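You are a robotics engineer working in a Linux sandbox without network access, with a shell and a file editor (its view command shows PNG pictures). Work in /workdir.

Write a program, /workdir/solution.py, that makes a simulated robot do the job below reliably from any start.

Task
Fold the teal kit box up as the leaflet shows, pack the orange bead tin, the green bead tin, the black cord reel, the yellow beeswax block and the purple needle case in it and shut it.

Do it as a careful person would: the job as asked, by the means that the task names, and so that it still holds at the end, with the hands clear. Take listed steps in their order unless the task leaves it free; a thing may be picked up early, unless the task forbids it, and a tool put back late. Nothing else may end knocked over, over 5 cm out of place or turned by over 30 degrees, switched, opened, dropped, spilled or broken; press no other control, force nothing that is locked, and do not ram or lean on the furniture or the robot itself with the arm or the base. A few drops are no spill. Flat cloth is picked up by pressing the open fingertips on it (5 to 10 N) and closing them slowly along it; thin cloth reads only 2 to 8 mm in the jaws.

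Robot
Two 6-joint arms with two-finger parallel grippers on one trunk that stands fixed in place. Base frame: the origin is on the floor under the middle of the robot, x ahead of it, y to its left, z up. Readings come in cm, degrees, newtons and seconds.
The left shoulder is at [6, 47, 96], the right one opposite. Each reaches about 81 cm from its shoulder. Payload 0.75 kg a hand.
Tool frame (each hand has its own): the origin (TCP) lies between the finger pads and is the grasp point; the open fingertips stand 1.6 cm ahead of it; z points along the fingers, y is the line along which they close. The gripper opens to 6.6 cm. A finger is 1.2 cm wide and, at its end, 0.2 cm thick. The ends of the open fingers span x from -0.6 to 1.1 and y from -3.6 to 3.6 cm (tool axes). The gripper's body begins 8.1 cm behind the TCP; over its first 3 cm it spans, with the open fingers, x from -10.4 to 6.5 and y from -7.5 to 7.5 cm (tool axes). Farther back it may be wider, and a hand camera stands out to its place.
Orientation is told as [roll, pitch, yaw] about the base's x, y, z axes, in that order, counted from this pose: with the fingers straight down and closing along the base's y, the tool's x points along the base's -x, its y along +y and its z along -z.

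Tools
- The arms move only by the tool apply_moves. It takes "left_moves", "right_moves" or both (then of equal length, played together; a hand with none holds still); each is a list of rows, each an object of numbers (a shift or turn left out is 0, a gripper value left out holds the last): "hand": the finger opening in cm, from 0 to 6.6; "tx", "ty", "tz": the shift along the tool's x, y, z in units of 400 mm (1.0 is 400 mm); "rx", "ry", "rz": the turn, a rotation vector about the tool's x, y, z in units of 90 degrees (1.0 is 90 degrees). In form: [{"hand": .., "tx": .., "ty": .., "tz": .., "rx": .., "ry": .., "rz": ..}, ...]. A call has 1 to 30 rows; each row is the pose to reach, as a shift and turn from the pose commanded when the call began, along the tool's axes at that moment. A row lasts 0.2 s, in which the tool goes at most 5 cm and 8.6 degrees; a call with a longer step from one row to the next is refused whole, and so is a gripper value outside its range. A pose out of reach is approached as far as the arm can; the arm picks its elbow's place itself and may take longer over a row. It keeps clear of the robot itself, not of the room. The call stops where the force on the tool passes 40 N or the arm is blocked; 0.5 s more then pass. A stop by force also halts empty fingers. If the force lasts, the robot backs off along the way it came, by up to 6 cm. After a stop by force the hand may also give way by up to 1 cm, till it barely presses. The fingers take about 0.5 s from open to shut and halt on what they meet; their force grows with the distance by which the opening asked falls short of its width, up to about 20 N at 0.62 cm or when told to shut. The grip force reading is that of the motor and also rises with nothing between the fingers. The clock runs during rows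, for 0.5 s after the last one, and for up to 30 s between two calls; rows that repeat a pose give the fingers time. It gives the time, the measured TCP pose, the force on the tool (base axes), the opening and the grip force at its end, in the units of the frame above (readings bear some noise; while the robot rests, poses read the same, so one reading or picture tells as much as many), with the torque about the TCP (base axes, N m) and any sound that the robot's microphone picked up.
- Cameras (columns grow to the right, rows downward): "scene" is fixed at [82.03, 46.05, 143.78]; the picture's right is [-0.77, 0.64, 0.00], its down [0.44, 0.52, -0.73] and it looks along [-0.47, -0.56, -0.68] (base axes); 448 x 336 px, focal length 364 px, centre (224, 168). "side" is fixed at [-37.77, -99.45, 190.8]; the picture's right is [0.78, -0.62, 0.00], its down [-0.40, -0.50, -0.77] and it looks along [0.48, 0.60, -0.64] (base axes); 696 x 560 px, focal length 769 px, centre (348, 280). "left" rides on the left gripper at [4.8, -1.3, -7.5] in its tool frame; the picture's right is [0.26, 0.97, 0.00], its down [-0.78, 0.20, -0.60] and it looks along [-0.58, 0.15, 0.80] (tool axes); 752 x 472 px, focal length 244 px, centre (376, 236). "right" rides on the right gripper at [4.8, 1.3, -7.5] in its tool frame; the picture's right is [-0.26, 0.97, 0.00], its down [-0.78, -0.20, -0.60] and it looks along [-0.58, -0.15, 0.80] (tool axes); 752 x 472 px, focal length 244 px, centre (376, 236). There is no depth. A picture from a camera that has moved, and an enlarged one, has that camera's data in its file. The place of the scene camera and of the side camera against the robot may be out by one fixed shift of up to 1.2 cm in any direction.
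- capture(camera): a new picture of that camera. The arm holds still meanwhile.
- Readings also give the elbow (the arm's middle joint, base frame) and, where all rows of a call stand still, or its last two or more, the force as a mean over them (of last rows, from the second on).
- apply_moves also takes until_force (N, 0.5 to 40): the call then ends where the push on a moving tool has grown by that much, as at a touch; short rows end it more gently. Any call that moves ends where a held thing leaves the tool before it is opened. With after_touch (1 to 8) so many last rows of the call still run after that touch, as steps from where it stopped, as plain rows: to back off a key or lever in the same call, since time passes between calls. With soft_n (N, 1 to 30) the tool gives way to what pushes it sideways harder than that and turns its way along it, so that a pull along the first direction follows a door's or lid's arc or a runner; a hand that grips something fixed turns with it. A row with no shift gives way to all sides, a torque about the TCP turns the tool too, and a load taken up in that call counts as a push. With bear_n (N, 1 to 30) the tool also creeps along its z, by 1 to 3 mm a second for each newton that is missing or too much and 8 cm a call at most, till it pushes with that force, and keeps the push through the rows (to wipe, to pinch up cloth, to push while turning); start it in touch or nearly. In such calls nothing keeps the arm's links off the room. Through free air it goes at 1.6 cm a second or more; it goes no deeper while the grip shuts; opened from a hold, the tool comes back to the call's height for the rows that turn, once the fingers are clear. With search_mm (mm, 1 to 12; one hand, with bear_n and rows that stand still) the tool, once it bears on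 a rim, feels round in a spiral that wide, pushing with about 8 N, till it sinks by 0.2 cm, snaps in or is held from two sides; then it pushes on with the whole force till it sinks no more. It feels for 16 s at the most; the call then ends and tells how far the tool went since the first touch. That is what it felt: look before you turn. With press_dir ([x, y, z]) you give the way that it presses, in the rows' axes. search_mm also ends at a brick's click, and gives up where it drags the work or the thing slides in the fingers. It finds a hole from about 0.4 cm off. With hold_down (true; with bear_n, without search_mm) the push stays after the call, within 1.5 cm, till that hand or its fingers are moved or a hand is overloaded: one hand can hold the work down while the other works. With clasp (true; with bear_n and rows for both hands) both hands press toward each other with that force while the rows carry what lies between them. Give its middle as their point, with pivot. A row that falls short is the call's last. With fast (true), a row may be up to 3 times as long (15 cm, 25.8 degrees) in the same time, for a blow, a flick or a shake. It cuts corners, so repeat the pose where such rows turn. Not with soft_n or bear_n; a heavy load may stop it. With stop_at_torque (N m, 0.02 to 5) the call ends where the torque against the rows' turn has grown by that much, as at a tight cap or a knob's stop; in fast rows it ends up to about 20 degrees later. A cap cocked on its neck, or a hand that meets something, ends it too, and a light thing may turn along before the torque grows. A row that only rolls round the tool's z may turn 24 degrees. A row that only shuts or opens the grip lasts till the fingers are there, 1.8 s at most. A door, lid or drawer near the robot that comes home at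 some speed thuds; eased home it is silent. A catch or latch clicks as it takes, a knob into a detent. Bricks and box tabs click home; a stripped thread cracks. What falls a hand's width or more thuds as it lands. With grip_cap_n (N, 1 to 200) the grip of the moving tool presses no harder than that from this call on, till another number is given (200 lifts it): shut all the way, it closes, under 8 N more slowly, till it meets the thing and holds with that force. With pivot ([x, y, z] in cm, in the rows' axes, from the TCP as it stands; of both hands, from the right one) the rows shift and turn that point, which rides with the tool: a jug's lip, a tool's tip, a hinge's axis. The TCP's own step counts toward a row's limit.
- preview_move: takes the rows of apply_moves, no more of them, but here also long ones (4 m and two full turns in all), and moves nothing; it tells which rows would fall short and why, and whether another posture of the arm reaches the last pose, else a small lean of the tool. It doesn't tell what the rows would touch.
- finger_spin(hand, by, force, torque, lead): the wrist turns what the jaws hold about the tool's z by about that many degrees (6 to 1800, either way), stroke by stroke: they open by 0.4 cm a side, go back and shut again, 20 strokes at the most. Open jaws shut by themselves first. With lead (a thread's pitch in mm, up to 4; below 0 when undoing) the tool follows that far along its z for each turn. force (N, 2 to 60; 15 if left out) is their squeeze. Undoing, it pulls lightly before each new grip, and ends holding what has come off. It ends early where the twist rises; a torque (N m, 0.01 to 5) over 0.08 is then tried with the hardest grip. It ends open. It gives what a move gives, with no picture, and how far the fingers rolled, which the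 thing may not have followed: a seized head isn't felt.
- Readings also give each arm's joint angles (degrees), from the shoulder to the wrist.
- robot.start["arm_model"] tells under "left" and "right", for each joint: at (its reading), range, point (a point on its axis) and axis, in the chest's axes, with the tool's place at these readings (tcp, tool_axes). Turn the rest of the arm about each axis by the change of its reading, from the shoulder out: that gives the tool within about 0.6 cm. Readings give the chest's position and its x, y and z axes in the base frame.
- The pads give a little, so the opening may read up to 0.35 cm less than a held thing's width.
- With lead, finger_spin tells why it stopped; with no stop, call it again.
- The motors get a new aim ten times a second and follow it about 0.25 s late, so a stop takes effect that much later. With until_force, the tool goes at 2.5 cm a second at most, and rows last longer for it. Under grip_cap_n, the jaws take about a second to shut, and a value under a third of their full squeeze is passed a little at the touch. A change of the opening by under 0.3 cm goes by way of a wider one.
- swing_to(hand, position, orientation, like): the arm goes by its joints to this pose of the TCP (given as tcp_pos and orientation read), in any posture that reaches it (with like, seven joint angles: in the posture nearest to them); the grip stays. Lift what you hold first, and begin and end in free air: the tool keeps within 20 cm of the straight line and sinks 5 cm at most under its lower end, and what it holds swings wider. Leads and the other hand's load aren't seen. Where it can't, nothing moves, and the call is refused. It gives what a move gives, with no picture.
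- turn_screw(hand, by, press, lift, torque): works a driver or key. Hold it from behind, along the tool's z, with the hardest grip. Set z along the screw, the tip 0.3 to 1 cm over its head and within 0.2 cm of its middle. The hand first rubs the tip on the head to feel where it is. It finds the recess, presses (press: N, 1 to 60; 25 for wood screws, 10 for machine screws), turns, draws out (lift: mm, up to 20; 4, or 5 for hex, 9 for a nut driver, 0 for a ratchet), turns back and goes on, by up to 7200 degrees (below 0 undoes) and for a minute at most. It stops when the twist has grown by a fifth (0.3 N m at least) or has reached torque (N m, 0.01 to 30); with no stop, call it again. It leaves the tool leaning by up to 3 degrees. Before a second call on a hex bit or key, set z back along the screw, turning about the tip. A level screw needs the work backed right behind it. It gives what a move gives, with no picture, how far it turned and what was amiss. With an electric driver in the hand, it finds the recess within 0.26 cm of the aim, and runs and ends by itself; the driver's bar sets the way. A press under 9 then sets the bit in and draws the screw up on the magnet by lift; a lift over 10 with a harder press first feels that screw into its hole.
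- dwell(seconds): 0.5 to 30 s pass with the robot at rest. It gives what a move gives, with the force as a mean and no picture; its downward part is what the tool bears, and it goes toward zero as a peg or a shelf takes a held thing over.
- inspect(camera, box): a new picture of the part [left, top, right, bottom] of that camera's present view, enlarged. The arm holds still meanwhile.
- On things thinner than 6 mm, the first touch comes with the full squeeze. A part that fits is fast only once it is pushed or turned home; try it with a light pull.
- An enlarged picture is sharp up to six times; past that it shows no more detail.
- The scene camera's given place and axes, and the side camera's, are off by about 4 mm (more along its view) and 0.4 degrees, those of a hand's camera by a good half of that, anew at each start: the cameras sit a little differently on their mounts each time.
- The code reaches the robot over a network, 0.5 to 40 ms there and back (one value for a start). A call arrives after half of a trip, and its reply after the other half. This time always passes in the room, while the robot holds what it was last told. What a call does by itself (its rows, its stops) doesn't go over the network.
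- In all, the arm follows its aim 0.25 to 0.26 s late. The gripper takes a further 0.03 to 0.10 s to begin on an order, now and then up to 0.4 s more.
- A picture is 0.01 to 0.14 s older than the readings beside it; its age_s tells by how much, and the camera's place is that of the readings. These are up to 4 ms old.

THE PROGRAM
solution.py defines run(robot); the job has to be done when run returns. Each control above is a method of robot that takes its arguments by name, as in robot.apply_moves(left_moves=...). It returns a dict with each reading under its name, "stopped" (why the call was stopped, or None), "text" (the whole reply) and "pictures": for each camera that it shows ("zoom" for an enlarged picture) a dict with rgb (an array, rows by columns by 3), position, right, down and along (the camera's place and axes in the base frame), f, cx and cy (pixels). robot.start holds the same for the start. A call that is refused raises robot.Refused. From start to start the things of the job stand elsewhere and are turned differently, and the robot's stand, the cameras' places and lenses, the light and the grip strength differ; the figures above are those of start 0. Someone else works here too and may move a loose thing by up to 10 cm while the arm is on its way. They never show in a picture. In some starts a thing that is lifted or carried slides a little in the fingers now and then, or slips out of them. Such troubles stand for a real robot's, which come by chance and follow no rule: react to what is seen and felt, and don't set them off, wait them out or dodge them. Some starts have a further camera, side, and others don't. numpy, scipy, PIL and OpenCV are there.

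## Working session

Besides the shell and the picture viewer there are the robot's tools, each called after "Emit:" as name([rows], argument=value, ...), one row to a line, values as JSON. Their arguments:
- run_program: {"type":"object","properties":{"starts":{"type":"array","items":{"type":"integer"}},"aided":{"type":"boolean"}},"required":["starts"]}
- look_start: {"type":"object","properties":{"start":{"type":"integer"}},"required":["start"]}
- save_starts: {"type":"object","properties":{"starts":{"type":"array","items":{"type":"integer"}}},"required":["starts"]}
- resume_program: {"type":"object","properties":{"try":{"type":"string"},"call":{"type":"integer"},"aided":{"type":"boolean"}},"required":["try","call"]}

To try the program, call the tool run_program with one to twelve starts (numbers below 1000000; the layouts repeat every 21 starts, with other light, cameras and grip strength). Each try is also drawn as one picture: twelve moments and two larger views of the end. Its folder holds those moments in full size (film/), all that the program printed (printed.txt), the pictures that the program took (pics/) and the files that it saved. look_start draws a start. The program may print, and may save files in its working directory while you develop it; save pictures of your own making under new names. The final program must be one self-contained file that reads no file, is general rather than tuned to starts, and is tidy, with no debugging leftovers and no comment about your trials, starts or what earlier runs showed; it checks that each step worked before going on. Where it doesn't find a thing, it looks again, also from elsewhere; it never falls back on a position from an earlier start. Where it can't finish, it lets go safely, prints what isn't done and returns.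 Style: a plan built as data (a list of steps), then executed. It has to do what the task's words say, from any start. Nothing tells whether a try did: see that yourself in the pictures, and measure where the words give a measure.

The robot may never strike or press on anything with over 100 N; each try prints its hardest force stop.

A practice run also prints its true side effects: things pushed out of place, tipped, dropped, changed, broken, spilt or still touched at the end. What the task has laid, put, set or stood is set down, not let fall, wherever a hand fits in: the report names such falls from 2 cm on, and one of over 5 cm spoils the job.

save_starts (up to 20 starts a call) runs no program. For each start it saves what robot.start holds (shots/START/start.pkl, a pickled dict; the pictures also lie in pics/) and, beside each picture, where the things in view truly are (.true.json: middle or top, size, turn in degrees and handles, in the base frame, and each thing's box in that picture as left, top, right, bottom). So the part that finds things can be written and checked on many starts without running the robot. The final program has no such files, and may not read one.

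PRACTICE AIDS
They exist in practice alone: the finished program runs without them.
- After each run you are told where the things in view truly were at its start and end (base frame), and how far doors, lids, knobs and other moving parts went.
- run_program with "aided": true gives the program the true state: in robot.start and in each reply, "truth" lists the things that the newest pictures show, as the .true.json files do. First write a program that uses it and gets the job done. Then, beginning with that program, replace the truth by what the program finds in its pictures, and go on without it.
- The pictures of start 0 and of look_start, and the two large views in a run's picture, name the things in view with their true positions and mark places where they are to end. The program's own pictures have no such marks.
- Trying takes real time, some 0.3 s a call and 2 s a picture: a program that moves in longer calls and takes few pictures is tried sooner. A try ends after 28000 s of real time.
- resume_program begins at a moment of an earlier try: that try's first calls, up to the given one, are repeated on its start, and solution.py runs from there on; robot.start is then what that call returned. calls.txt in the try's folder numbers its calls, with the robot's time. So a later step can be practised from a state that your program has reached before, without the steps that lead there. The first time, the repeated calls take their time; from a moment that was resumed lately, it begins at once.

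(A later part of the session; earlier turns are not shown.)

```bash
cd /workdir && cat src/c_room.py
```

```text
# ---------------------------------------------------------------- seeing the table and the things

class Thing(NamedTuple):
    """Its hue and vividness are the angle and length of its tint; the slot is its place in the box."""
    name: str
    length: float
    width: float
    height: float
    hue: tuple
    vivid: tuple
    slot: tuple

    @property
    def radius(self):
        return self.length / 2 if self.length == self.width else np.hypot(self.length, self.width) / 2


THINGS = [Thing('yellow beeswax block', 4.0, 2.8, 1.8, (-79, 12), (0.45, 3), (-3.7, -2.0, 0)),
          Thing('purple needle case', 5.8, 2.0, 1.7, (66, 20), (0.25, 3), (3.0, -2.0, 0)),
          Thing('orange bead tin', 3.7, 3.7, 2.0, (-22, 20), (0.3, 3), (-4.1, 2.2, 90)),
          Thing('green bead tin', 3.7, 3.7, 2.0, (-153, 14), (0.3, 3), (4.1, 2.2, 90)),
          Thing('black cord reel', 3.0, 3.0, 2.2, (-50, 15), (0.13, 0.4), (0, 2.5, 0))]


def grid_points(corner, shape, cell, height):
    xs, ys = np.mgrid[:shape[0], :shape[1]] * cell
    return np.dstack([xs + corner[0], ys + corner[1], np.full(shape, TABLE + height)])


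class TopView:
    """Pictures merged into one from straight above, in colours relative to the bare table's."""

    def __init__(self, views, points, bare):
        layers = [np.full(points.shape, np.nan)]
        for view in views:
            table = view.colours(bare[None])[0]
            if np.isfinite(table[:, 0]).sum() > 15:
                layers.append(np.log(view.colours(points) / np.nanmedian(table, 0)))
        count = np.isfinite(layers).sum(0)
        logs = np.nan_to_num(np.take_along_axis(np.sort(layers, 0), count[None] // 2, 0)[0])
        tint = logs[..., 0] - logs[..., 1] + 1j * (logs[..., 2] - logs[..., 1])
        self.points, self.seen = points, count[..., 0] > 0
        self.hue, self.vivid, self.light = np.degrees(np.angle(tint)), abs(tint), logs.max(2)
        self.teal = (abs(wrap(self.hue - 168)) < 16) & (self.vivid > 0.1)
        self.odd = (self.vivid > 0.11) | (self.light < -0.7)

    def like(self, thing):
        in_range = (self.vivid > thing.vivid[0]) & (self.vivid < thing.vivid[1]) & (self.light > -0.9)
        return np.exp(-0.5 * (wrap(self.hue - thing.hue[0]) / thing.hue[1]) ** 2) * in_range


def disc(outer, inner=-1.0):
    size = int(outer)
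    distance = np.hypot(*np.mgrid[-size:size + 1, -size:size + 1])
    kernel = (distance <= outer) & (distance > inner)
    return kernel / kernel.sum()


def spot_thing(thing, top, allowed):
    """Where a patch of the thing's colour and size stands alone, if anywhere."""
    cell = top.points[1, 0, 0] - top.points[0, 0, 0]
    like, ring = top.like(thing), disc((thing.radius + 1.3) / cell, (thing.radius + 0.5) / cell)
    score = cv2.filter2D(like, -1, disc(thing.width * 0.42 / cell))
    score = allowed * (score - cv2.filter2D(like + 0.7 * (top.odd & ~top.teal), -1, ring))
    if score.max() < 0.22:
        return None
    best = ndimage.label(score > 0.85 * score.max())[0]
    return top.points[best == best.flat[score.argmax()]].mean(0)[:2]


def measure_thing(thing, view, near, bare):
    """A thing's middle and the direction of its length, from its outline in a close picture."""
    top = TopView([view], grid_points(near - 6, (120, 120), 0.1, thing.height / 2), bare)
    distance = norm(top.points[..., :2] - near, axis=2)
    solid = ndimage.binary_fill_holes(top.odd & ~top.teal & (distance < thing.radius + 1.5))
    labels = ndimage.label(ndimage.binary_opening(solid, disc(4) > 0))[0]
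    votes = np.bincount(labels.ravel(), (distance < thing.width / 2).ravel())[1:]
    if not votes.any():
        return None
    blob = labels == votes.argmax() + 1
    middle, sides, angle = cv2.minAreaRect(top.points[blob][:, :2].astype(np.float32))
    fits = all(-0.6 < seen - true < 2.0 for seen, true in zip(sorted(sides), (thing.width, thing.length)))
    if not fits or not top.seen[ndimage.binary_dilation(blob, iterations=2)].all():
        return None
    if max(THINGS, key=lambda other: top.like(other)[blob].sum()) is not thing:
        return None
    return np.array([*middle, angle + 90 * (sides[1] > sides[0])])


# ---------------------------------------------------------------- the room

def block(xs, ys, zs):
    return [(x, y, z) for x in xs for y in ys for z in zs]


HAND_BODY = np.array(block((-2.7, 1.9), (-7.6, 7.6), (-7.1, -9.9)) + block((6.6,), (-3.3, 3.3), (-6.8,))
                     + block((-11.9,), (-2.7, 2.7), (-9.2, -13.6)) + block((-4.3, 2.5), (0,), (-16, -23)))
WHOLE_HAND = np.concatenate([HAND_BODY, block((0,), (-3.4, 0, 3.4), (TIP, -1)) + block((0,), (-5.5, 0, 5.5), (-4, -7))
                             + block((-9, -6, 4), (-2.7, 2.7), (-8,))])
PLATFORM_EDGE, PLATFORM_TOP, MAST_FRONT = 20.3, 83.3, 13.0
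LEAFLET_SLOPE, CLUTTER_HEIGHT = 0.3, 9.0
MAP_CORNER, MAP_CELL, MAP_SHAPE = np.array([10.0, -40.0]), 0.25, (300, 440)
MAP_POINTS = grid_points(MAP_CORNER, MAP_SHAPE, MAP_CELL, 0)


def lookup(image, points):
    cells = ((points[..., :2] - MAP_CORNER) / MAP_CELL + 0.5).astype(int)
    return image[np.clip(cells[..., 0], 0, MAP_SHAPE[0] - 1), np.clip(cells[..., 1], 0, MAP_SHAPE[1] - 1)]


def distance_to(points, others):
    return KDTree(others[:, :2]).query(points[..., :2])[0]


class Room:
    """What stands in the way of the hands and of the box."""

    def __init__(self):
        self.to_clutter, self.far_edge = np.full(MAP_SHAPE, 50.0), np.full(MAP_SHAPE, 63.0)
        self.table = None

    def chart(self, views, box):
        """Maps the bare table and whatever large stands on it behind the box and to its left."""
        x, y = MAP_POINTS[..., 0], MAP_POINTS[..., 1]
        to_box = distance_to(MAP_POINTS, box.points(FACES))
        top = TopView(views, MAP_POINTS, MAP_POINTS[(to_box > 2.5) & (to_box < 5.5) & (x > 25)][::9])
        white = (top.vivid > 0.06) & (abs(top.hue - 105) < 50)
        odd = (top.odd | white | ~top.seen) & (to_box > 1.8)
        labels = ndimage.label(ndimage.binary_closing(odd & ((x > 63) | (x > 28) & (y > 22)), iterations=2))[0]
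        clutter = (np.bincount(labels.ravel()) * MAP_CELL ** 2 > 45)[labels] & (labels > 0)
        self.to_clutter = ndimage.distance_transform_edt(~clutter) * MAP_CELL
        edge = np.where(clutter & (x > 60), x, 76).min(0)
        self.far_edge = np.tile(ndimage.minimum_filter1d(edge, int(10 / MAP_CELL)), (MAP_SHAPE[0], 1))
        self.table = MAP_POINTS[~odd & (x > 25) & (x < 62) & (y > -24) & (self.to_clutter > 2)][::23]

    def bare(self, box):
        """Points of the table that the box doesn't cover."""
        return self.table[distance_to(self.table, box.points(FACES)) > 4]

    def leeway(self, side, tcp, rot):
        """How much room (about in cm) the arm has to spare in these poses, and its joint angles."""
        q, stretch = inverse(side, tcp, rot)
        body = tcp[..., None, :] + HAND_BODY @ np.swapaxes(rot, -1, -2)
        x, height = body[..., 0], body[..., 2] - TABLE
        room = np.minimum.reduce([np.maximum(x - PLATFORM_EDGE, body[..., 2] - PLATFORM_TOP), x - MAST_FRONT,
                                  lookup(self.far_edge, body) + LEAFLET_SLOPE * height - x,
                                  np.maximum(lookup(self.to_clutter, body) - 1, height - CLUTTER_HEIGHT)]).min(-1)
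        joints = np.degrees(np.minimum(q - JOINT_LOW, JOINT_HIGH - q)).min(-1) / 5
        return np.minimum.reduce([room, joints, 58.8 - stretch, stretch - 25]), q

    def leeway_at(self, side, ways, places):
        """The least leeway along waypoints that belong to something at the origin, at each place of it."""
        axes, origins = turn(places[:, 2:] * UP), places * [1, 1, 0]
        least, joints = np.full(len(places), 9.0), np.full((len(places), 6), np.nan)
        for way in ways:
            i = np.flatnonzero(least > -2)
            if len(i):
                room, q = self.leeway(side, origins[i] + axes[i] @ way.tcp, axes[i] @ way.rot)
                least[i] = np.minimum(least[i], np.where((abs(q - joints[i]) > 2.6).any(1), -9, room))
                joints[i] = q
        return least

    def clearance(self, side, tcps, rots, box, floor=3.0):
        """The leeway in each pose of a way through free air, over the table's things and the box."""
        room, q = self.leeway(side, tcps, rots)
        hand = tcps[:, None] + WHOLE_HAND @ np.swapaxes(rots, -1, -2)
        room = np.minimum(room, hand[..., 2].min(1) - TABLE - floor)
        if box:
            room = np.minimum(room, KDTree(box.points(FACES)).query(hand)[0].min(1) - 1.2)
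        return np.where(abs(np.diff(q, axis=0, prepend=q[:1])).max(1) > 2.6, -9, room)

    def gap_at(self, box, places):
        """How far the card stays from the clutter and the robot with the box at each place."""
        outline = box.moved(ZERO).points(EDGES[::11])
        points = outline @ np.swapaxes(turn(places[:, 2:] * UP), 1, 2) + (places * [1, 1, 0])[:, None]
        nearest = np.where(outline[:, 2] > TABLE + 2, PLATFORM_EDGE + 1, MAST_FRONT - 4)
        return np.minimum(lookup(self.to_clutter, points), points[..., 0] - nearest).min(1)


# ---------------------------------------------------------------- looking

BEST_PIXEL = np.array([376.0, 120.0])
HAND_PICTURE = np.array([752, 472])


def clear_of_fingers(side, local):
    """Which points, given in a hand camera's axes, that camera can see."""
    clear = np.zeros(HAND_PICTURE[::-1], np.uint8)
    clear[8:-8, 8:-8] = 1
    cv2.fillPoly(clear, [np.int32(o * HAND_LENS[0] + HAND_LENS[1]) for o in finger_outlines(side)], 0)
    pixels = HAND_LENS[1] + HAND_LENS[0] * local[..., :2] / np.maximum(local[..., 2:], 0.1)
    pixels = np.clip(pixels, 0, HAND_PICTURE - 1).astype(int)
    return clear[pixels[..., 1], pixels[..., 0]] > 0


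def zoom_box(arm, points):
    """The part of a hand camera's picture that just holds these points."""
    way = arm.where(ZERO)
    local = (points - way.point - way.rot @ arm.mount[0]) @ way.rot @ arm.mount[1]
    pixels = np.clip(HAND_LENS[1] + HAND_LENS[0] * local[:, :2] / np.maximum(local[:, 2:], 0.1), 0, HAND_PICTURE)
    half = HAND_PICTURE * np.clip(((np.ptp(pixels, axis=0) + 50) / HAND_PICTURE).max(), 0.35, 0.99) / 2
    middle = np.clip((pixels.min(0) + pixels.max(0)) / 2, half, HAND_PICTURE - half)
    return [int(value) for value in (*(middle - half), *(middle + half))]


class Lookouts:
    """Poses from which a hand's camera is aimed at one of some spots, with room to spare."""

    def __init__(self, arm, room, box, spots, distances, slants):
        self.arm = arm
        ray = arm.mount[1] @ [*(BEST_PIXEL - HAND_LENS[1]) / HAND_LENS[0], 1]
        upright = aim_tool(-UP, Y) @ aim_tool(ray, Y).T
        tilts = turn([slant * level(way) for slant in slants for way in range(0, 360, 45 if slant else 360)])
        rots = (tilts[:, None] @ turn(np.arange(0, 360, 30)[:, None] * UP) @ upright).reshape(-1, 3, 3)
        sights = rots @ ray / norm(ray)
        eyes = np.concatenate([spot - distance * sights for spot in spots for distance in distances])
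        rots, sights = (np.concatenate([a] * len(spots) * len(distances)) for a in (rots, sights))
        tcps = eyes - rots @ arm.mount[0]
        spare, joints = room.leeway(arm.side, tcps, rots)
        hand = tcps[:, None] + WHOLE_HAND @ np.swapaxes(rots, -1, -2)
        good = (spare > 2) & (hand[..., 2].min(1) > TABLE + 9)
        if box:
            good &= KDTree(box.points(FACES)).query(hand)[0].min(1) > 4
        if not good.any():
            raise Trouble(f'the {arm.side} hand has no place to look from')
        self.eyes, self.rots, self.sights, self.tcps, self.joints = (a[good] for a in (eyes, rots, sights, tcps, joints))

    def sees(self, points):
        """Which of the points each pose has in view."""
        return clear_of_fingers(self.arm.side, (points - self.eyes[:, None]) @ (self.rots @ self.arm.mount[1]))

    @property
    def effort(self):
        return abs(self.joints - self.arm.joints).max(1)

    def way(self, i):
        return Way(self.tcps[i], self.rots[i], ZERO)
```

```bash
cd /workdir && cat src/d_tasks.py
```

```text
# ---------------------------------------------------------------- the tasks

class Section:
    """The upright plane across a crease; a spot in it is (outward from the crease, above the table).

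    At a positive tilt the hand leans inward and its outer finger is the higher one.
    `flip` is 1 or -1 and tells which way round the hand is turned.
    """

    def __init__(self, box, at, out, flip):
        self.origin, self.out, self.flip = box.at(*at), box.axes @ [*out, 0], flip

    def middle(self, spot, tilt, grip=None, press=0, offset=0):
        rot = turn(np.cross(self.out, UP) * tilt) @ aim_tool(-UP, -self.out * self.flip)
        return Way(self.origin + self.out * spot[0] + UP * spot[1], rot, TIPS + Y * self.flip * offset, grip, -UP * press)

    def inner(self, spot, tilt, width, press=0):
        return self.middle(spot, tilt, width, press, width / 2)

    def outer(self, spot, tilt, width, press=0):
        return self.middle(spot, tilt, width, press, -width / 2)

    def tips(self, arm):
        """Where the inner and the outer fingertip really are."""
        points = [arm.where(TIPS + Y * self.flip * side * arm.width / 2).point for side in (1, -1)]
        return (np.array(points) - self.origin) @ np.column_stack([self.out, UP])


def along_card(*links, face=CARD / 2):
    """The spot on the card's outer face at the end of (length, angle) links from a crease."""
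    spot, direction = np.array([0, CARD / 2]), 0
    for length, angle in links:
        direction += angle
        spot = spot + length * heading(direction)
    return spot + face * heading(direction - 90)


class Task:
    """Something to be done to the box, attempted until `done` holds for what the cameras show.

    `course` gives, for each arm, the waypoints that decide where the box has to stand,
    and `outcome` the angles that the creases should have afterwards.
    """
    choices, outcome, tries = (1, -1), {}, 4

    def course(self, box, choice):
        return {}


class Fold(Task):
    """Turns a panel up and well past its goal, so that it springs back to it."""
    tries = 8
    SPAN, STEEP, PRESS_TILT = 6.3, 42, 35

    def __init__(self, name, creases, at, out, length, peak, least, rest, overhang=0.0, dwell=0):
        self.name, self.creases, self.at, self.out, self.length = name, creases, at, out, length
        self.peak, self.least, self.overhang, self.dwell = peak, least, overhang, dwell
        self.outcome = dict(zip(creases, rest))

    def angle(self, box):
        return sum(box[name] for name in self.creases)

    def done(self, job):
        return self.angle(job.box) >= self.least

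    def course(self, box, flip):
        section, length = Section(box, self.at, self.out, flip), self.length
        steepest = min(self.peak, 132)
        return {'left': [section.outer((length + 1 + self.overhang, 8), -4, self.SPAN),
                         section.outer((length + 1, 0.3), -22, 4), section.outer((length + 0.5, 0), -4, self.SPAN),
                         section.inner((length - self.SPAN, 0.3), self.STEEP, 5.6),
                         section.outer(along_card((length - 1.6, steepest)), steepest - 90, 0.3)]}

    def attempt(self, job, flip):
        section, angle = Section(job.box, self.at, self.out, flip), self.angle(job.box)
        if angle < 17:
            self.crack(job, section, angle)
            return {self.creases[0]: 25}
        if angle > self.least - 15:
            self.peak = min(168, self.peak + 1.5 * (self.least + 3 - angle))
        self.turn_over(job, section, angle)
        return self.outcome

    def crack(self, job, section, angle):
        """The inner finger holds the card down; the outer one bears on the edge and levers it up."""
        arm, span = job.left, self.SPAN
        edge = along_card((self.length, angle))[0]
        reach, tilt = edge + 0.5, -2.4
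        job.travel(arm, section.outer((reach + self.overhang, 8), -4.5, span))
        arm.move(section.outer((reach + self.overhang, 5), -4.5, span), section.outer((reach, 1), -4.5, span))
        arm.move(section.outer((reach, 0.15), -4.5, span), step=0.4, hold=1)
        arm.bear(section.outer((reach, 0), -4.5, span), press=2, hold=2)
        for nudge in (1.2, 0.5, 0.5, 0.5):
            if section.tips(arm)[1, 0] < edge:
                break
            arm.bear(*[section.outer((reach - nudge * t, 0), -4.5, span) for t in (0.3, 0.6, 1)], press=2, hold=2)
            reach -= nudge
        pin = (reach - span, 0.3)
        arm.bear(section.outer((reach, 0), -3.4, span), section.inner(pin, tilt, span), press=10, hold=1)
        for _ in range(3):
            arm.bear(section.inner(pin, tilt, span), press=20, hold=3)
            step = np.diff(section.tips(arm)[:, 1])[0] + CARD - 0.02
            job.note('level', step, section.tips(arm))
            if abs(step) < 0.05:
                break
            tilt -= np.clip(np.degrees(step / span), -1, 1)
        arm.bear(section.inner(pin, tilt, span).opened(0), press=20, hold=3, grip_cap_n=12)
        job.note('shut', section.tips(arm))
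        behind = span - self.length
        ways = [section.inner((pin[0], 0.3 + 0.2 * sin(max(t, 0))), t,
                              behind * cos(t) + np.sqrt(self.length ** 2 - (behind * sin(t)) ** 2)).opened(0)
                for t in (*(tilt + np.arange(0.7, 3, 0.7)), *np.arange(2, self.STEEP + 1, 2.5))]
        for part in (ways[:4], ways[4:9], ways[9:15], ways[15:]):
            arm.bear(*part, press=20)
            job.note('tilt', section.tips(arm))
        arm.bear(ways[-1], press=20, hold=4)
        arm.rise(9)

    def turn_over(self, job, section, angle):
        """Scoops the raised edge, pinches the panel and turns it; then one finger presses it further."""
        arm, edge = job.left, along_card((self.length, angle))
        first = np.clip(angle + 35, 68, 90)
        low = max(0.3, edge[1] - 1.9 * sin(first))
        hold_at = self.length - (edge[1] - low) / sin(first)
        scoop = (edge[0] - (edge[1] - low) / np.tan(np.radians(first - 5)) - 0.2, low)
        wide, tilt = 4 + self.overhang, first - 90

        def pinched(at_angle, press=3.0):
            return section.outer(along_card((hold_at, at_angle)), at_angle - 90, 0.3, press).opened(0)

        job.travel(arm, section.outer(edge + (1.5, 6 + 2 * self.overhang), tilt, wide))
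        arm.move(section.outer((edge[0] + 1.2, edge[1] + 3), tilt, wide), section.outer((edge[0] + 1, low + 1.2), tilt, wide))
        arm.move(section.outer((edge[0] + 0.6, low), tilt, wide), section.outer(scoop, tilt, wide), step=0.4, hold=1)
        job.note('scoop', section.tips(arm))
        arm.move(*[section.outer(scoop, tilt, width) for width in np.linspace(wide, 1.4, 4)[1:]],
                 section.outer(np.add(scoop, (0, 0.2)), tilt, 1).opened(0), hold=1)
        job.note('grip', section.tips(arm))
        steepest = min(self.peak, 132)
        arm.move(*[pinched(a) for a in np.linspace(first, steepest, 9)], hold=1)
        job.note('turned', section.tips(arm))
        if arm.width > 0.08 and self.peak > steepest:
            width = (along_card((hold_at, self.peak))[1] - 0.35) / sin(self.PRESS_TILT)
            presses = [section.outer(along_card((hold_at, a)), t, w, f) for a, t, w, f in densify(
                [(steepest, steepest - 90, 0.65, 5), (steepest + 6, 39, width, 9), (self.peak, self.PRESS_TILT, width, 16)],
                (4, 9, 0.7, 9))]
            arm.move(*presses, hold=4)
            job.note('pressed', section.tips(arm))
        if self.dwell:
            arm.wait(self.dwell)
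        last = max(first, 0.62 * self.peak)
        arm.move(*[section.outer(along_card((hold_at, a)), t, w) for a, t, w in densify(
            [(min(self.peak, 140), min(steepest - 90, 35), max(1.5, arm.width)), (last, last - 90, 3 + self.overhang)], (9, 6, 9))])
        arm.rise(9 + 2 * self.overhang)


class Ear(Task):
    """One fingertip stands on the base like a compass's point; the other sweeps the ear in."""
    PIVOT = (1.7, -4.0)
    SWEEP = densify([(122, 6.6, -16, 9), (105, 6.6, -16, 9), (80, 6.6, 3, 10), (76, 6.2, 6, 10), (66, 5.0, 13, 9),
                     (56, 3.7, 16, 9), (43, 2.0, 18, 8), (27, 0.6, 20, -4)], (5.1, 0.48, 5, 4.1))

    def __init__(self, side, end, least, dwell):
        self.name, self.least, self.dwell = f'{side} {end} ear', least, dwell
        self.corner = np.array([-1 if side == 'left' else 1, -1 if end == 'front' else 1])
        self.outcome = {self.name: least + 3}

    def done(self, job):
        return job.box[self.name] >= self.least

    def ways(self, box, flip):
        inward, onward = box.axes @ X * -self.corner[0], box.axes @ Y * self.corner[1]
        pivot = box.at(*self.corner * (8.65, 6.1)) + inward * self.PIVOT[0] + onward * self.PIVOT[1]
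        ways = []
        for angle, width, lean, tilt in self.SWEEP:
            out, ahead = inward * cos(angle) + onward * sin(angle), inward * sin(angle) - onward * cos(angle)
            rot = turn(np.cross(out, UP) * tilt) @ turn(np.cross(UP, ahead) * lean) @ aim_tool(-UP, -out * flip)
            ways.append(Way(pivot + UP * (0.3 + 0.6 * abs(sin(lean))), rot, TIPS + Y * flip * width / 2, width))
        return ways

    def course(self, box, flip):
        ways = self.ways(box, flip)
        return {'left': [ways[0].shifted(UP * 8), *ways[::6], ways[-1]]}

    def attempt(self, job, flip):
        arm, ways = job.left, self.ways(job.box, flip)
        begin = 0 if job.box[self.name] < 15 else min(8, int(job.box[self.name] / 12))
        job.travel(arm, ways[begin].shifted(UP * 8))
        arm.move(ways[begin].shifted(UP * 1.5))
        arm.move(ways[begin], step=0.6, hold=1)
        arm.bear(ways[begin], press=14, hold=3)
        arm.bear(*ways[begin + 1:], press=14, hold=2)
        job.note('swept')
        if self.dwell:
            arm.wait(self.dwell)
        arm.bear(*ways[:11:-1], press=14)
        arm.rise(9)
        self.dwell = min(30, self.dwell + 12)
        return self.outcome


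class RollOver(Task):
    """Rolls the wall top and the inner wall over the front ears and squeezes the tabs into their slots."""
    name, outcome = 'inner wall', {'front wall': 90, 'wall top': 82, 'inner wall': 97}
    PINCH_AT, PRESS_AT = 2.6, 3.45

    def done(self, job):
        return job.box['front wall'] > 80 and job.box['wall top'] + job.box['inner wall'] > 160

    @staticmethod
    def spot(angles, at):
        return along_card(*zip((4.3, 0.65, at), angles))

    def course(self, box, flip):
        section = Section(box, (0, -6.4), (0, -1), flip)
        return {'left': [section.middle((2, 13), 8), section.middle((-1, 6), 52), section.middle((-3.5, 5.5), -28),
                         section.middle((-3, 1.5), 0)]}

    def attempt(self, job, flip):
        arm, section = job.left, Section(job.box, (0, -6.4), (0, -1), flip)
        rest = np.array([job.box[name] for name in self.outcome])

        def bent(total):
            return rest + (total - rest.sum()) * np.array([0.42, 0.46, 0.12])

        def pinch(angles, grip, at=self.PINCH_AT, press=0):
            return section.outer(self.spot(angles, at), min(angles.sum(), 142) - 90, 0.3, press).opened(grip)

        job.travel(arm, pinch(rest, None, 8).shifted(UP))
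        arm.move(pinch(rest, 3.5, 6), pinch(rest, 3.5), hold=1)
        arm.move(pinch(rest, 0), hold=2)
        job.note('grip', section.tips(arm))
        if arm.width < 0.08:
            return arm.rise(13)
        arm.move(*[pinch(bent(total), 0, press=2) for total in np.linspace(rest.sum(), 142, 6)], hold=1)
        job.note('turned', section.tips(arm))
        for table in ([(144, 0.1, 52, 0.65, 3), (150, 0.4, 42, 1.6, 4), (160, 0.9, 22, 2.5, 4)],
                      [(160, 0.9, 22, 2.5, 4), (160, 1.0, -30, 2.5, 4), (160, 1.0, -30, 0.85, 4)]):
            arm.move(*[section.outer(self.spot(bent(total), self.PINCH_AT) - (drag, 0), tilt, width, press)
                       for total, drag, tilt, width, press in densify(table, (4, 9, 7, 0.55, 9))])
            job.note('outer', section.tips(arm))
        start = (*(self.spot(bent(160), self.PRESS_AT) - (1.0, 0)), -20, 0.85, 4)
        rows = [start, (*start[:2], 4, 0.85, 4), (*start[:2], 4, 5.3, 4)]
        for angles, drag, tilt, width, press in (((88, 78, 16), 1.7, 0, 5.3, 6), ((90, 85, 30), 1.9, -4, 4.6, 7),
                                                 ((90, 88, 47), 1.9, -4, 3.6, 7), ((90, 88, 60), 1.8, -4, 2.8, 5)):
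            rows.append((*(self.spot(angles, self.PRESS_AT) - (drag, 0)), tilt, width, press))
        wall = rows[-1][0] + rows[-1][3]
        rows += [(wall - 1.9, 1.6, -5, 1.9, 2), (wall - 1.1, 1.7, -6, 1.1, 0)]
        for i in range(len(rows) - 1):
            arm.move(*[section.inner((r, z), tilt, width, press) for r, z, tilt, width, press
                       in densify(rows[i:i + 2], (0.6, 0.6, 7, 0.6, 9))[1:]])
            job.note('inner', section.tips(arm))
        for tilt, height in ((-6, 1.7), (-10, 2.1), (-16, 2.4)):
            arm.move(section.middle((wall - 0.5, height), tilt, 0), hold=3)
            job.note('squeeze', section.tips(arm))
            if arm.width < 1.15:
                break
        arm.move(section.middle((wall - 0.5, 1.8), 8, 0, 4), section.middle((wall - 0.5, 1.7), 0, 0, 7), hold=2)
        job.note('square', section.tips(arm))
        locked = 0.5 < arm.width < 1.15
        arm.move(section.middle((wall - 0.5, 1.8), 0, 4), hold=1)
        arm.rise(12)
        return self.outcome if locked else {}


class SteadiedTask(Task):
    """Work on the back wall and the lid, while the right hand holds the front wall down."""

    @staticmethod
    def hold(box):
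        along = box.axes @ [0, sin(54), -cos(54)]
        rot = max((aim_tool(along, box.axes @ X * flip) for flip in (1, -1)), key=lambda rot: rot[2, 0])
        return Way(box.at(5.8, -6.3, 4.45), rot, TIPS - X * 0.6, 3.5)

    def course(self, box, flip):
        hold = self.hold(box)
        return {'right': [hold.shifted(UP * 4 - 3 * hold.rot[:, 2]), hold],
                'left': self.left_course(Section(box, (-3, 6.4), (0, 1), flip))}

    def attempt(self, job, flip):
        hold = self.hold(job.box)
        clear = hold.shifted(UP * 4 - 3 * hold.rot[:, 2])
        job.travel(job.right, clear)
        job.right.settle(hold.shifted(UP * 0.8), within=0.08, tries=4)
        job.right.move(hold.pushing(-UP * 12), hold=2)
        self.work(job, Section(job.box, (-3, 6.4), (0, 1), flip))
        job.right.move(hold.shifted(UP * 1.5), clear)
        return self.outcome


class RaiseBack(SteadiedTask):
    """Lifts the lid by its flap till the back wall stands upright, and eases it back."""
    name, outcome = 'back wall', {'back wall': 46, 'lid': 3}

    def done(self, job):
        return job.box['back wall'] >= 35

    @staticmethod
    def flap(section, lift, direction, at, grip=None):
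        return section.middle(along_card((16.15, lift), (at, direction - lift), face=0), direction - 90, grip)

    def left_course(self, section):
        return [self.flap(section, *pose) for pose in ((0, 58, 8), (0, 58, 1.9), (46, 98, 1.9), (92, 138, 1.9))]

    def work(self, job, section):
        arm, box = job.left, job.box
        lift = bearing(along_card((4.35, box['back wall']), (11.8, box['lid'])))
        direction = max(58, box['back wall'] + box['lid'] + box['flap'])
        job.travel(arm, self.flap(section, lift, direction, 8).shifted(UP * 2), alone=False)
        arm.move(self.flap(section, lift, direction, 5.5, 3), self.flap(section, lift, direction, 1.9, 3), hold=1)
        arm.move(self.flap(section, lift, direction, 1.9, 0), hold=2)
        job.note('grip', section.tips(arm))
        arm.move(*[self.flap(section, *pose, 1.9) for pose in np.linspace((lift, direction), (92, 138), 20)], hold=10)
        job.note('raised', section.tips(arm))
        arm.move(*[self.flap(section, *pose, 1.9) for pose in np.linspace((92, 138), (48, 101), 10)])
        arm.move(self.flap(section, 48, 101, 1.9, 4), hold=1)
        arm.move(self.flap(section, 48, 101, 8, WIDE))


class Shut(SteadiedTask):
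    """Pushes the lid over from behind, bends the flap in ahead of it and presses the lid home."""
    name, outcome = 'lid', {'back wall': 90, 'lid': 90, 'flap': 90}
    # the lid's angle, the flap's, how far from their crease the two fingers bear, the back wall's give
    TUCK = ((44, 50, 2.2, 2.2, 0), (47, 70, 2.2, 2.2, 0), (49, 90, 2.2, 2.2, 0), (51, 106, 2.1, 2.2, 0.2),
            (60, 108, 2.1, 2.5, 0.4), (68, 106, 2.1, 3.0, 0.4), (74, 104, 2.0, 3.3, 0.4))
    # the outer fingertip's spot and the hand's tilt
    HOME = ((-7.8, 6.3, 19), (-7.9, 5.9, 18), (-8.2, 5.5, 10), (-8.5, 5.1, 2), (-8.7, 4.8, -6))

    def done(self, job):
        return job.box['back wall'] > 80 and job.box['back wall'] + job.box['lid'] > 175

    @staticmethod
    def behind(section, lift, shift=(0, 0)):
        if lift > 90:
            spot = along_card((4.35, 90), (9.6, lift - 90))
        else:
            spot = 16.2 * heading(lift) - (0.05, np.interp(lift, [35, 75], [4, 2.2]))
        return section.outer(spot + shift, np.interp(lift, [100, 130], [0, -24]), 6.4)

    @staticmethod
    def astride(section, lid, flap, on_flap, on_lid, give):
        inner = along_card((4.35, 90), (11.8, lid), (on_flap, flap)) + (give, 0)
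        outer = along_card((4.35, 90), (11.8 - on_lid, lid)) + (give, 0)
        return section.middle((inner + outer) / 2, bearing(outer - inner), norm(outer - inner))

    def left_course(self, section):
        return [self.behind(section, 38, (2, 11)), *[self.behind(section, lift) for lift in (38, 90, 130)],
                *[self.astride(section, *pose) for pose in self.TUCK[::3]], section.outer((-8.7, 4.5), -6, 3.6)]

    def work(self, job, section):
        arm, box = job.left, job.box
        lift = min(85, bearing(along_card((4.35, box['back wall']), (11.8, box['lid']))) - 8)
        job.travel(arm, self.behind(section, lift, (2, 11)), alone=False)
        arm.move(self.behind(section, lift, (2, 0)))
        arm.move(*[self.behind(section, angle) for angle in np.linspace(lift, 130, 24)], hold=1)
        job.note('over', section.tips(arm))
        for pose in self.TUCK:
            arm.settle(self.astride(section, *pose), within=0.2, tries=1)
            job.note('tuck', section.tips(arm))
        width = arm.way.grip
        for reach, height, tilt in self.HOME:
            arm.settle(section.outer((reach, height), tilt, width), within=0.25, tries=1)
            job.note('home', section.tips(arm))
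        arm.move(section.outer((-8.7, 4.5), -6, width, 5), hold=2)
        arm.wait(5)
        arm.move(section.outer((-8.7, 5.8), -6, width), hold=1)
        arm.rise(16)


class Pack(Task):
    """Puts a thing in its slot, by way of a nearer spot on the table if need be."""
    tries = 7

    def __init__(self, thing):
        self.thing, self.name = thing, thing.name

    def done(self, job):
        return job.inside(self.thing)

    def attempt(self, job, _):
        x, y, angle = self.thing.slot
        slots = np.array([(*job.box.at(x, y)[:2], job.box.place[2] + angle + half, 0) for half in (0, 180)])
        if not job.transfer(self.thing, slots, CARD):
            spots = job.free_spots(self.thing, job.box.points(FACES))
            spots[:, 3] += norm(spots[:, :2] - (33, job.box.place[1] - 4), axis=1) / 2
            if not job.transfer(self.thing, spots, 0):
                raise Trouble(f'no hand can take the {self.name}')
        return {}


def side_panel(side):
    sign = -1 if side == 'left' else 1
    return Fold(f'{side} side', [f'{side} side'], (8.65 * sign, 0), (sign, 0), 4.35, 152, 85, [88])


def wing(side):
    sign = -1 if side == 'left' else 1
    return Fold(f'{side} wing', [f'{side} wing'], (8.2 * sign, 18), (sign, 0), 3.55, 152, 84, [87])


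def make_plan():
    """The leaflet's steps and the packing; within a step the order is free."""
    sides = ('left', 'right')
    return [
        ('raise the sides', [side_panel(side) for side in sides]),
        ('turn the ears in', [Ear(side, 'front', 72, 0) for side in sides] + [Ear(side, 'back', 82, 12) for side in sides]),
        ('crease the wall top', [Fold('wall top', ['wall top', 'inner wall'], (0, -10.7), (0, -1), 4.8, 142, 68, [68, 7])]),
        ('raise the front wall', [Fold('front wall', ['front wall'], (0, -6.4), (0, -1), 4.42, 93, 42, [50], 1.3, 20)]),
        ('roll the inner wall over', [RollOver()]),
        ('turn the wings and the flap in', [wing(side) for side in sides]
         + [Fold('flap', ['flap'], (0, 22.55), (0, 1), 3.6, 110, 48, [55])]),
        ('raise the back wall', [RaiseBack()]),
        *[(f'pack the {thing.name}', [Pack(thing)]) for thing in THINGS],
        ('shut the lid', [Shut()]),
    ]
```

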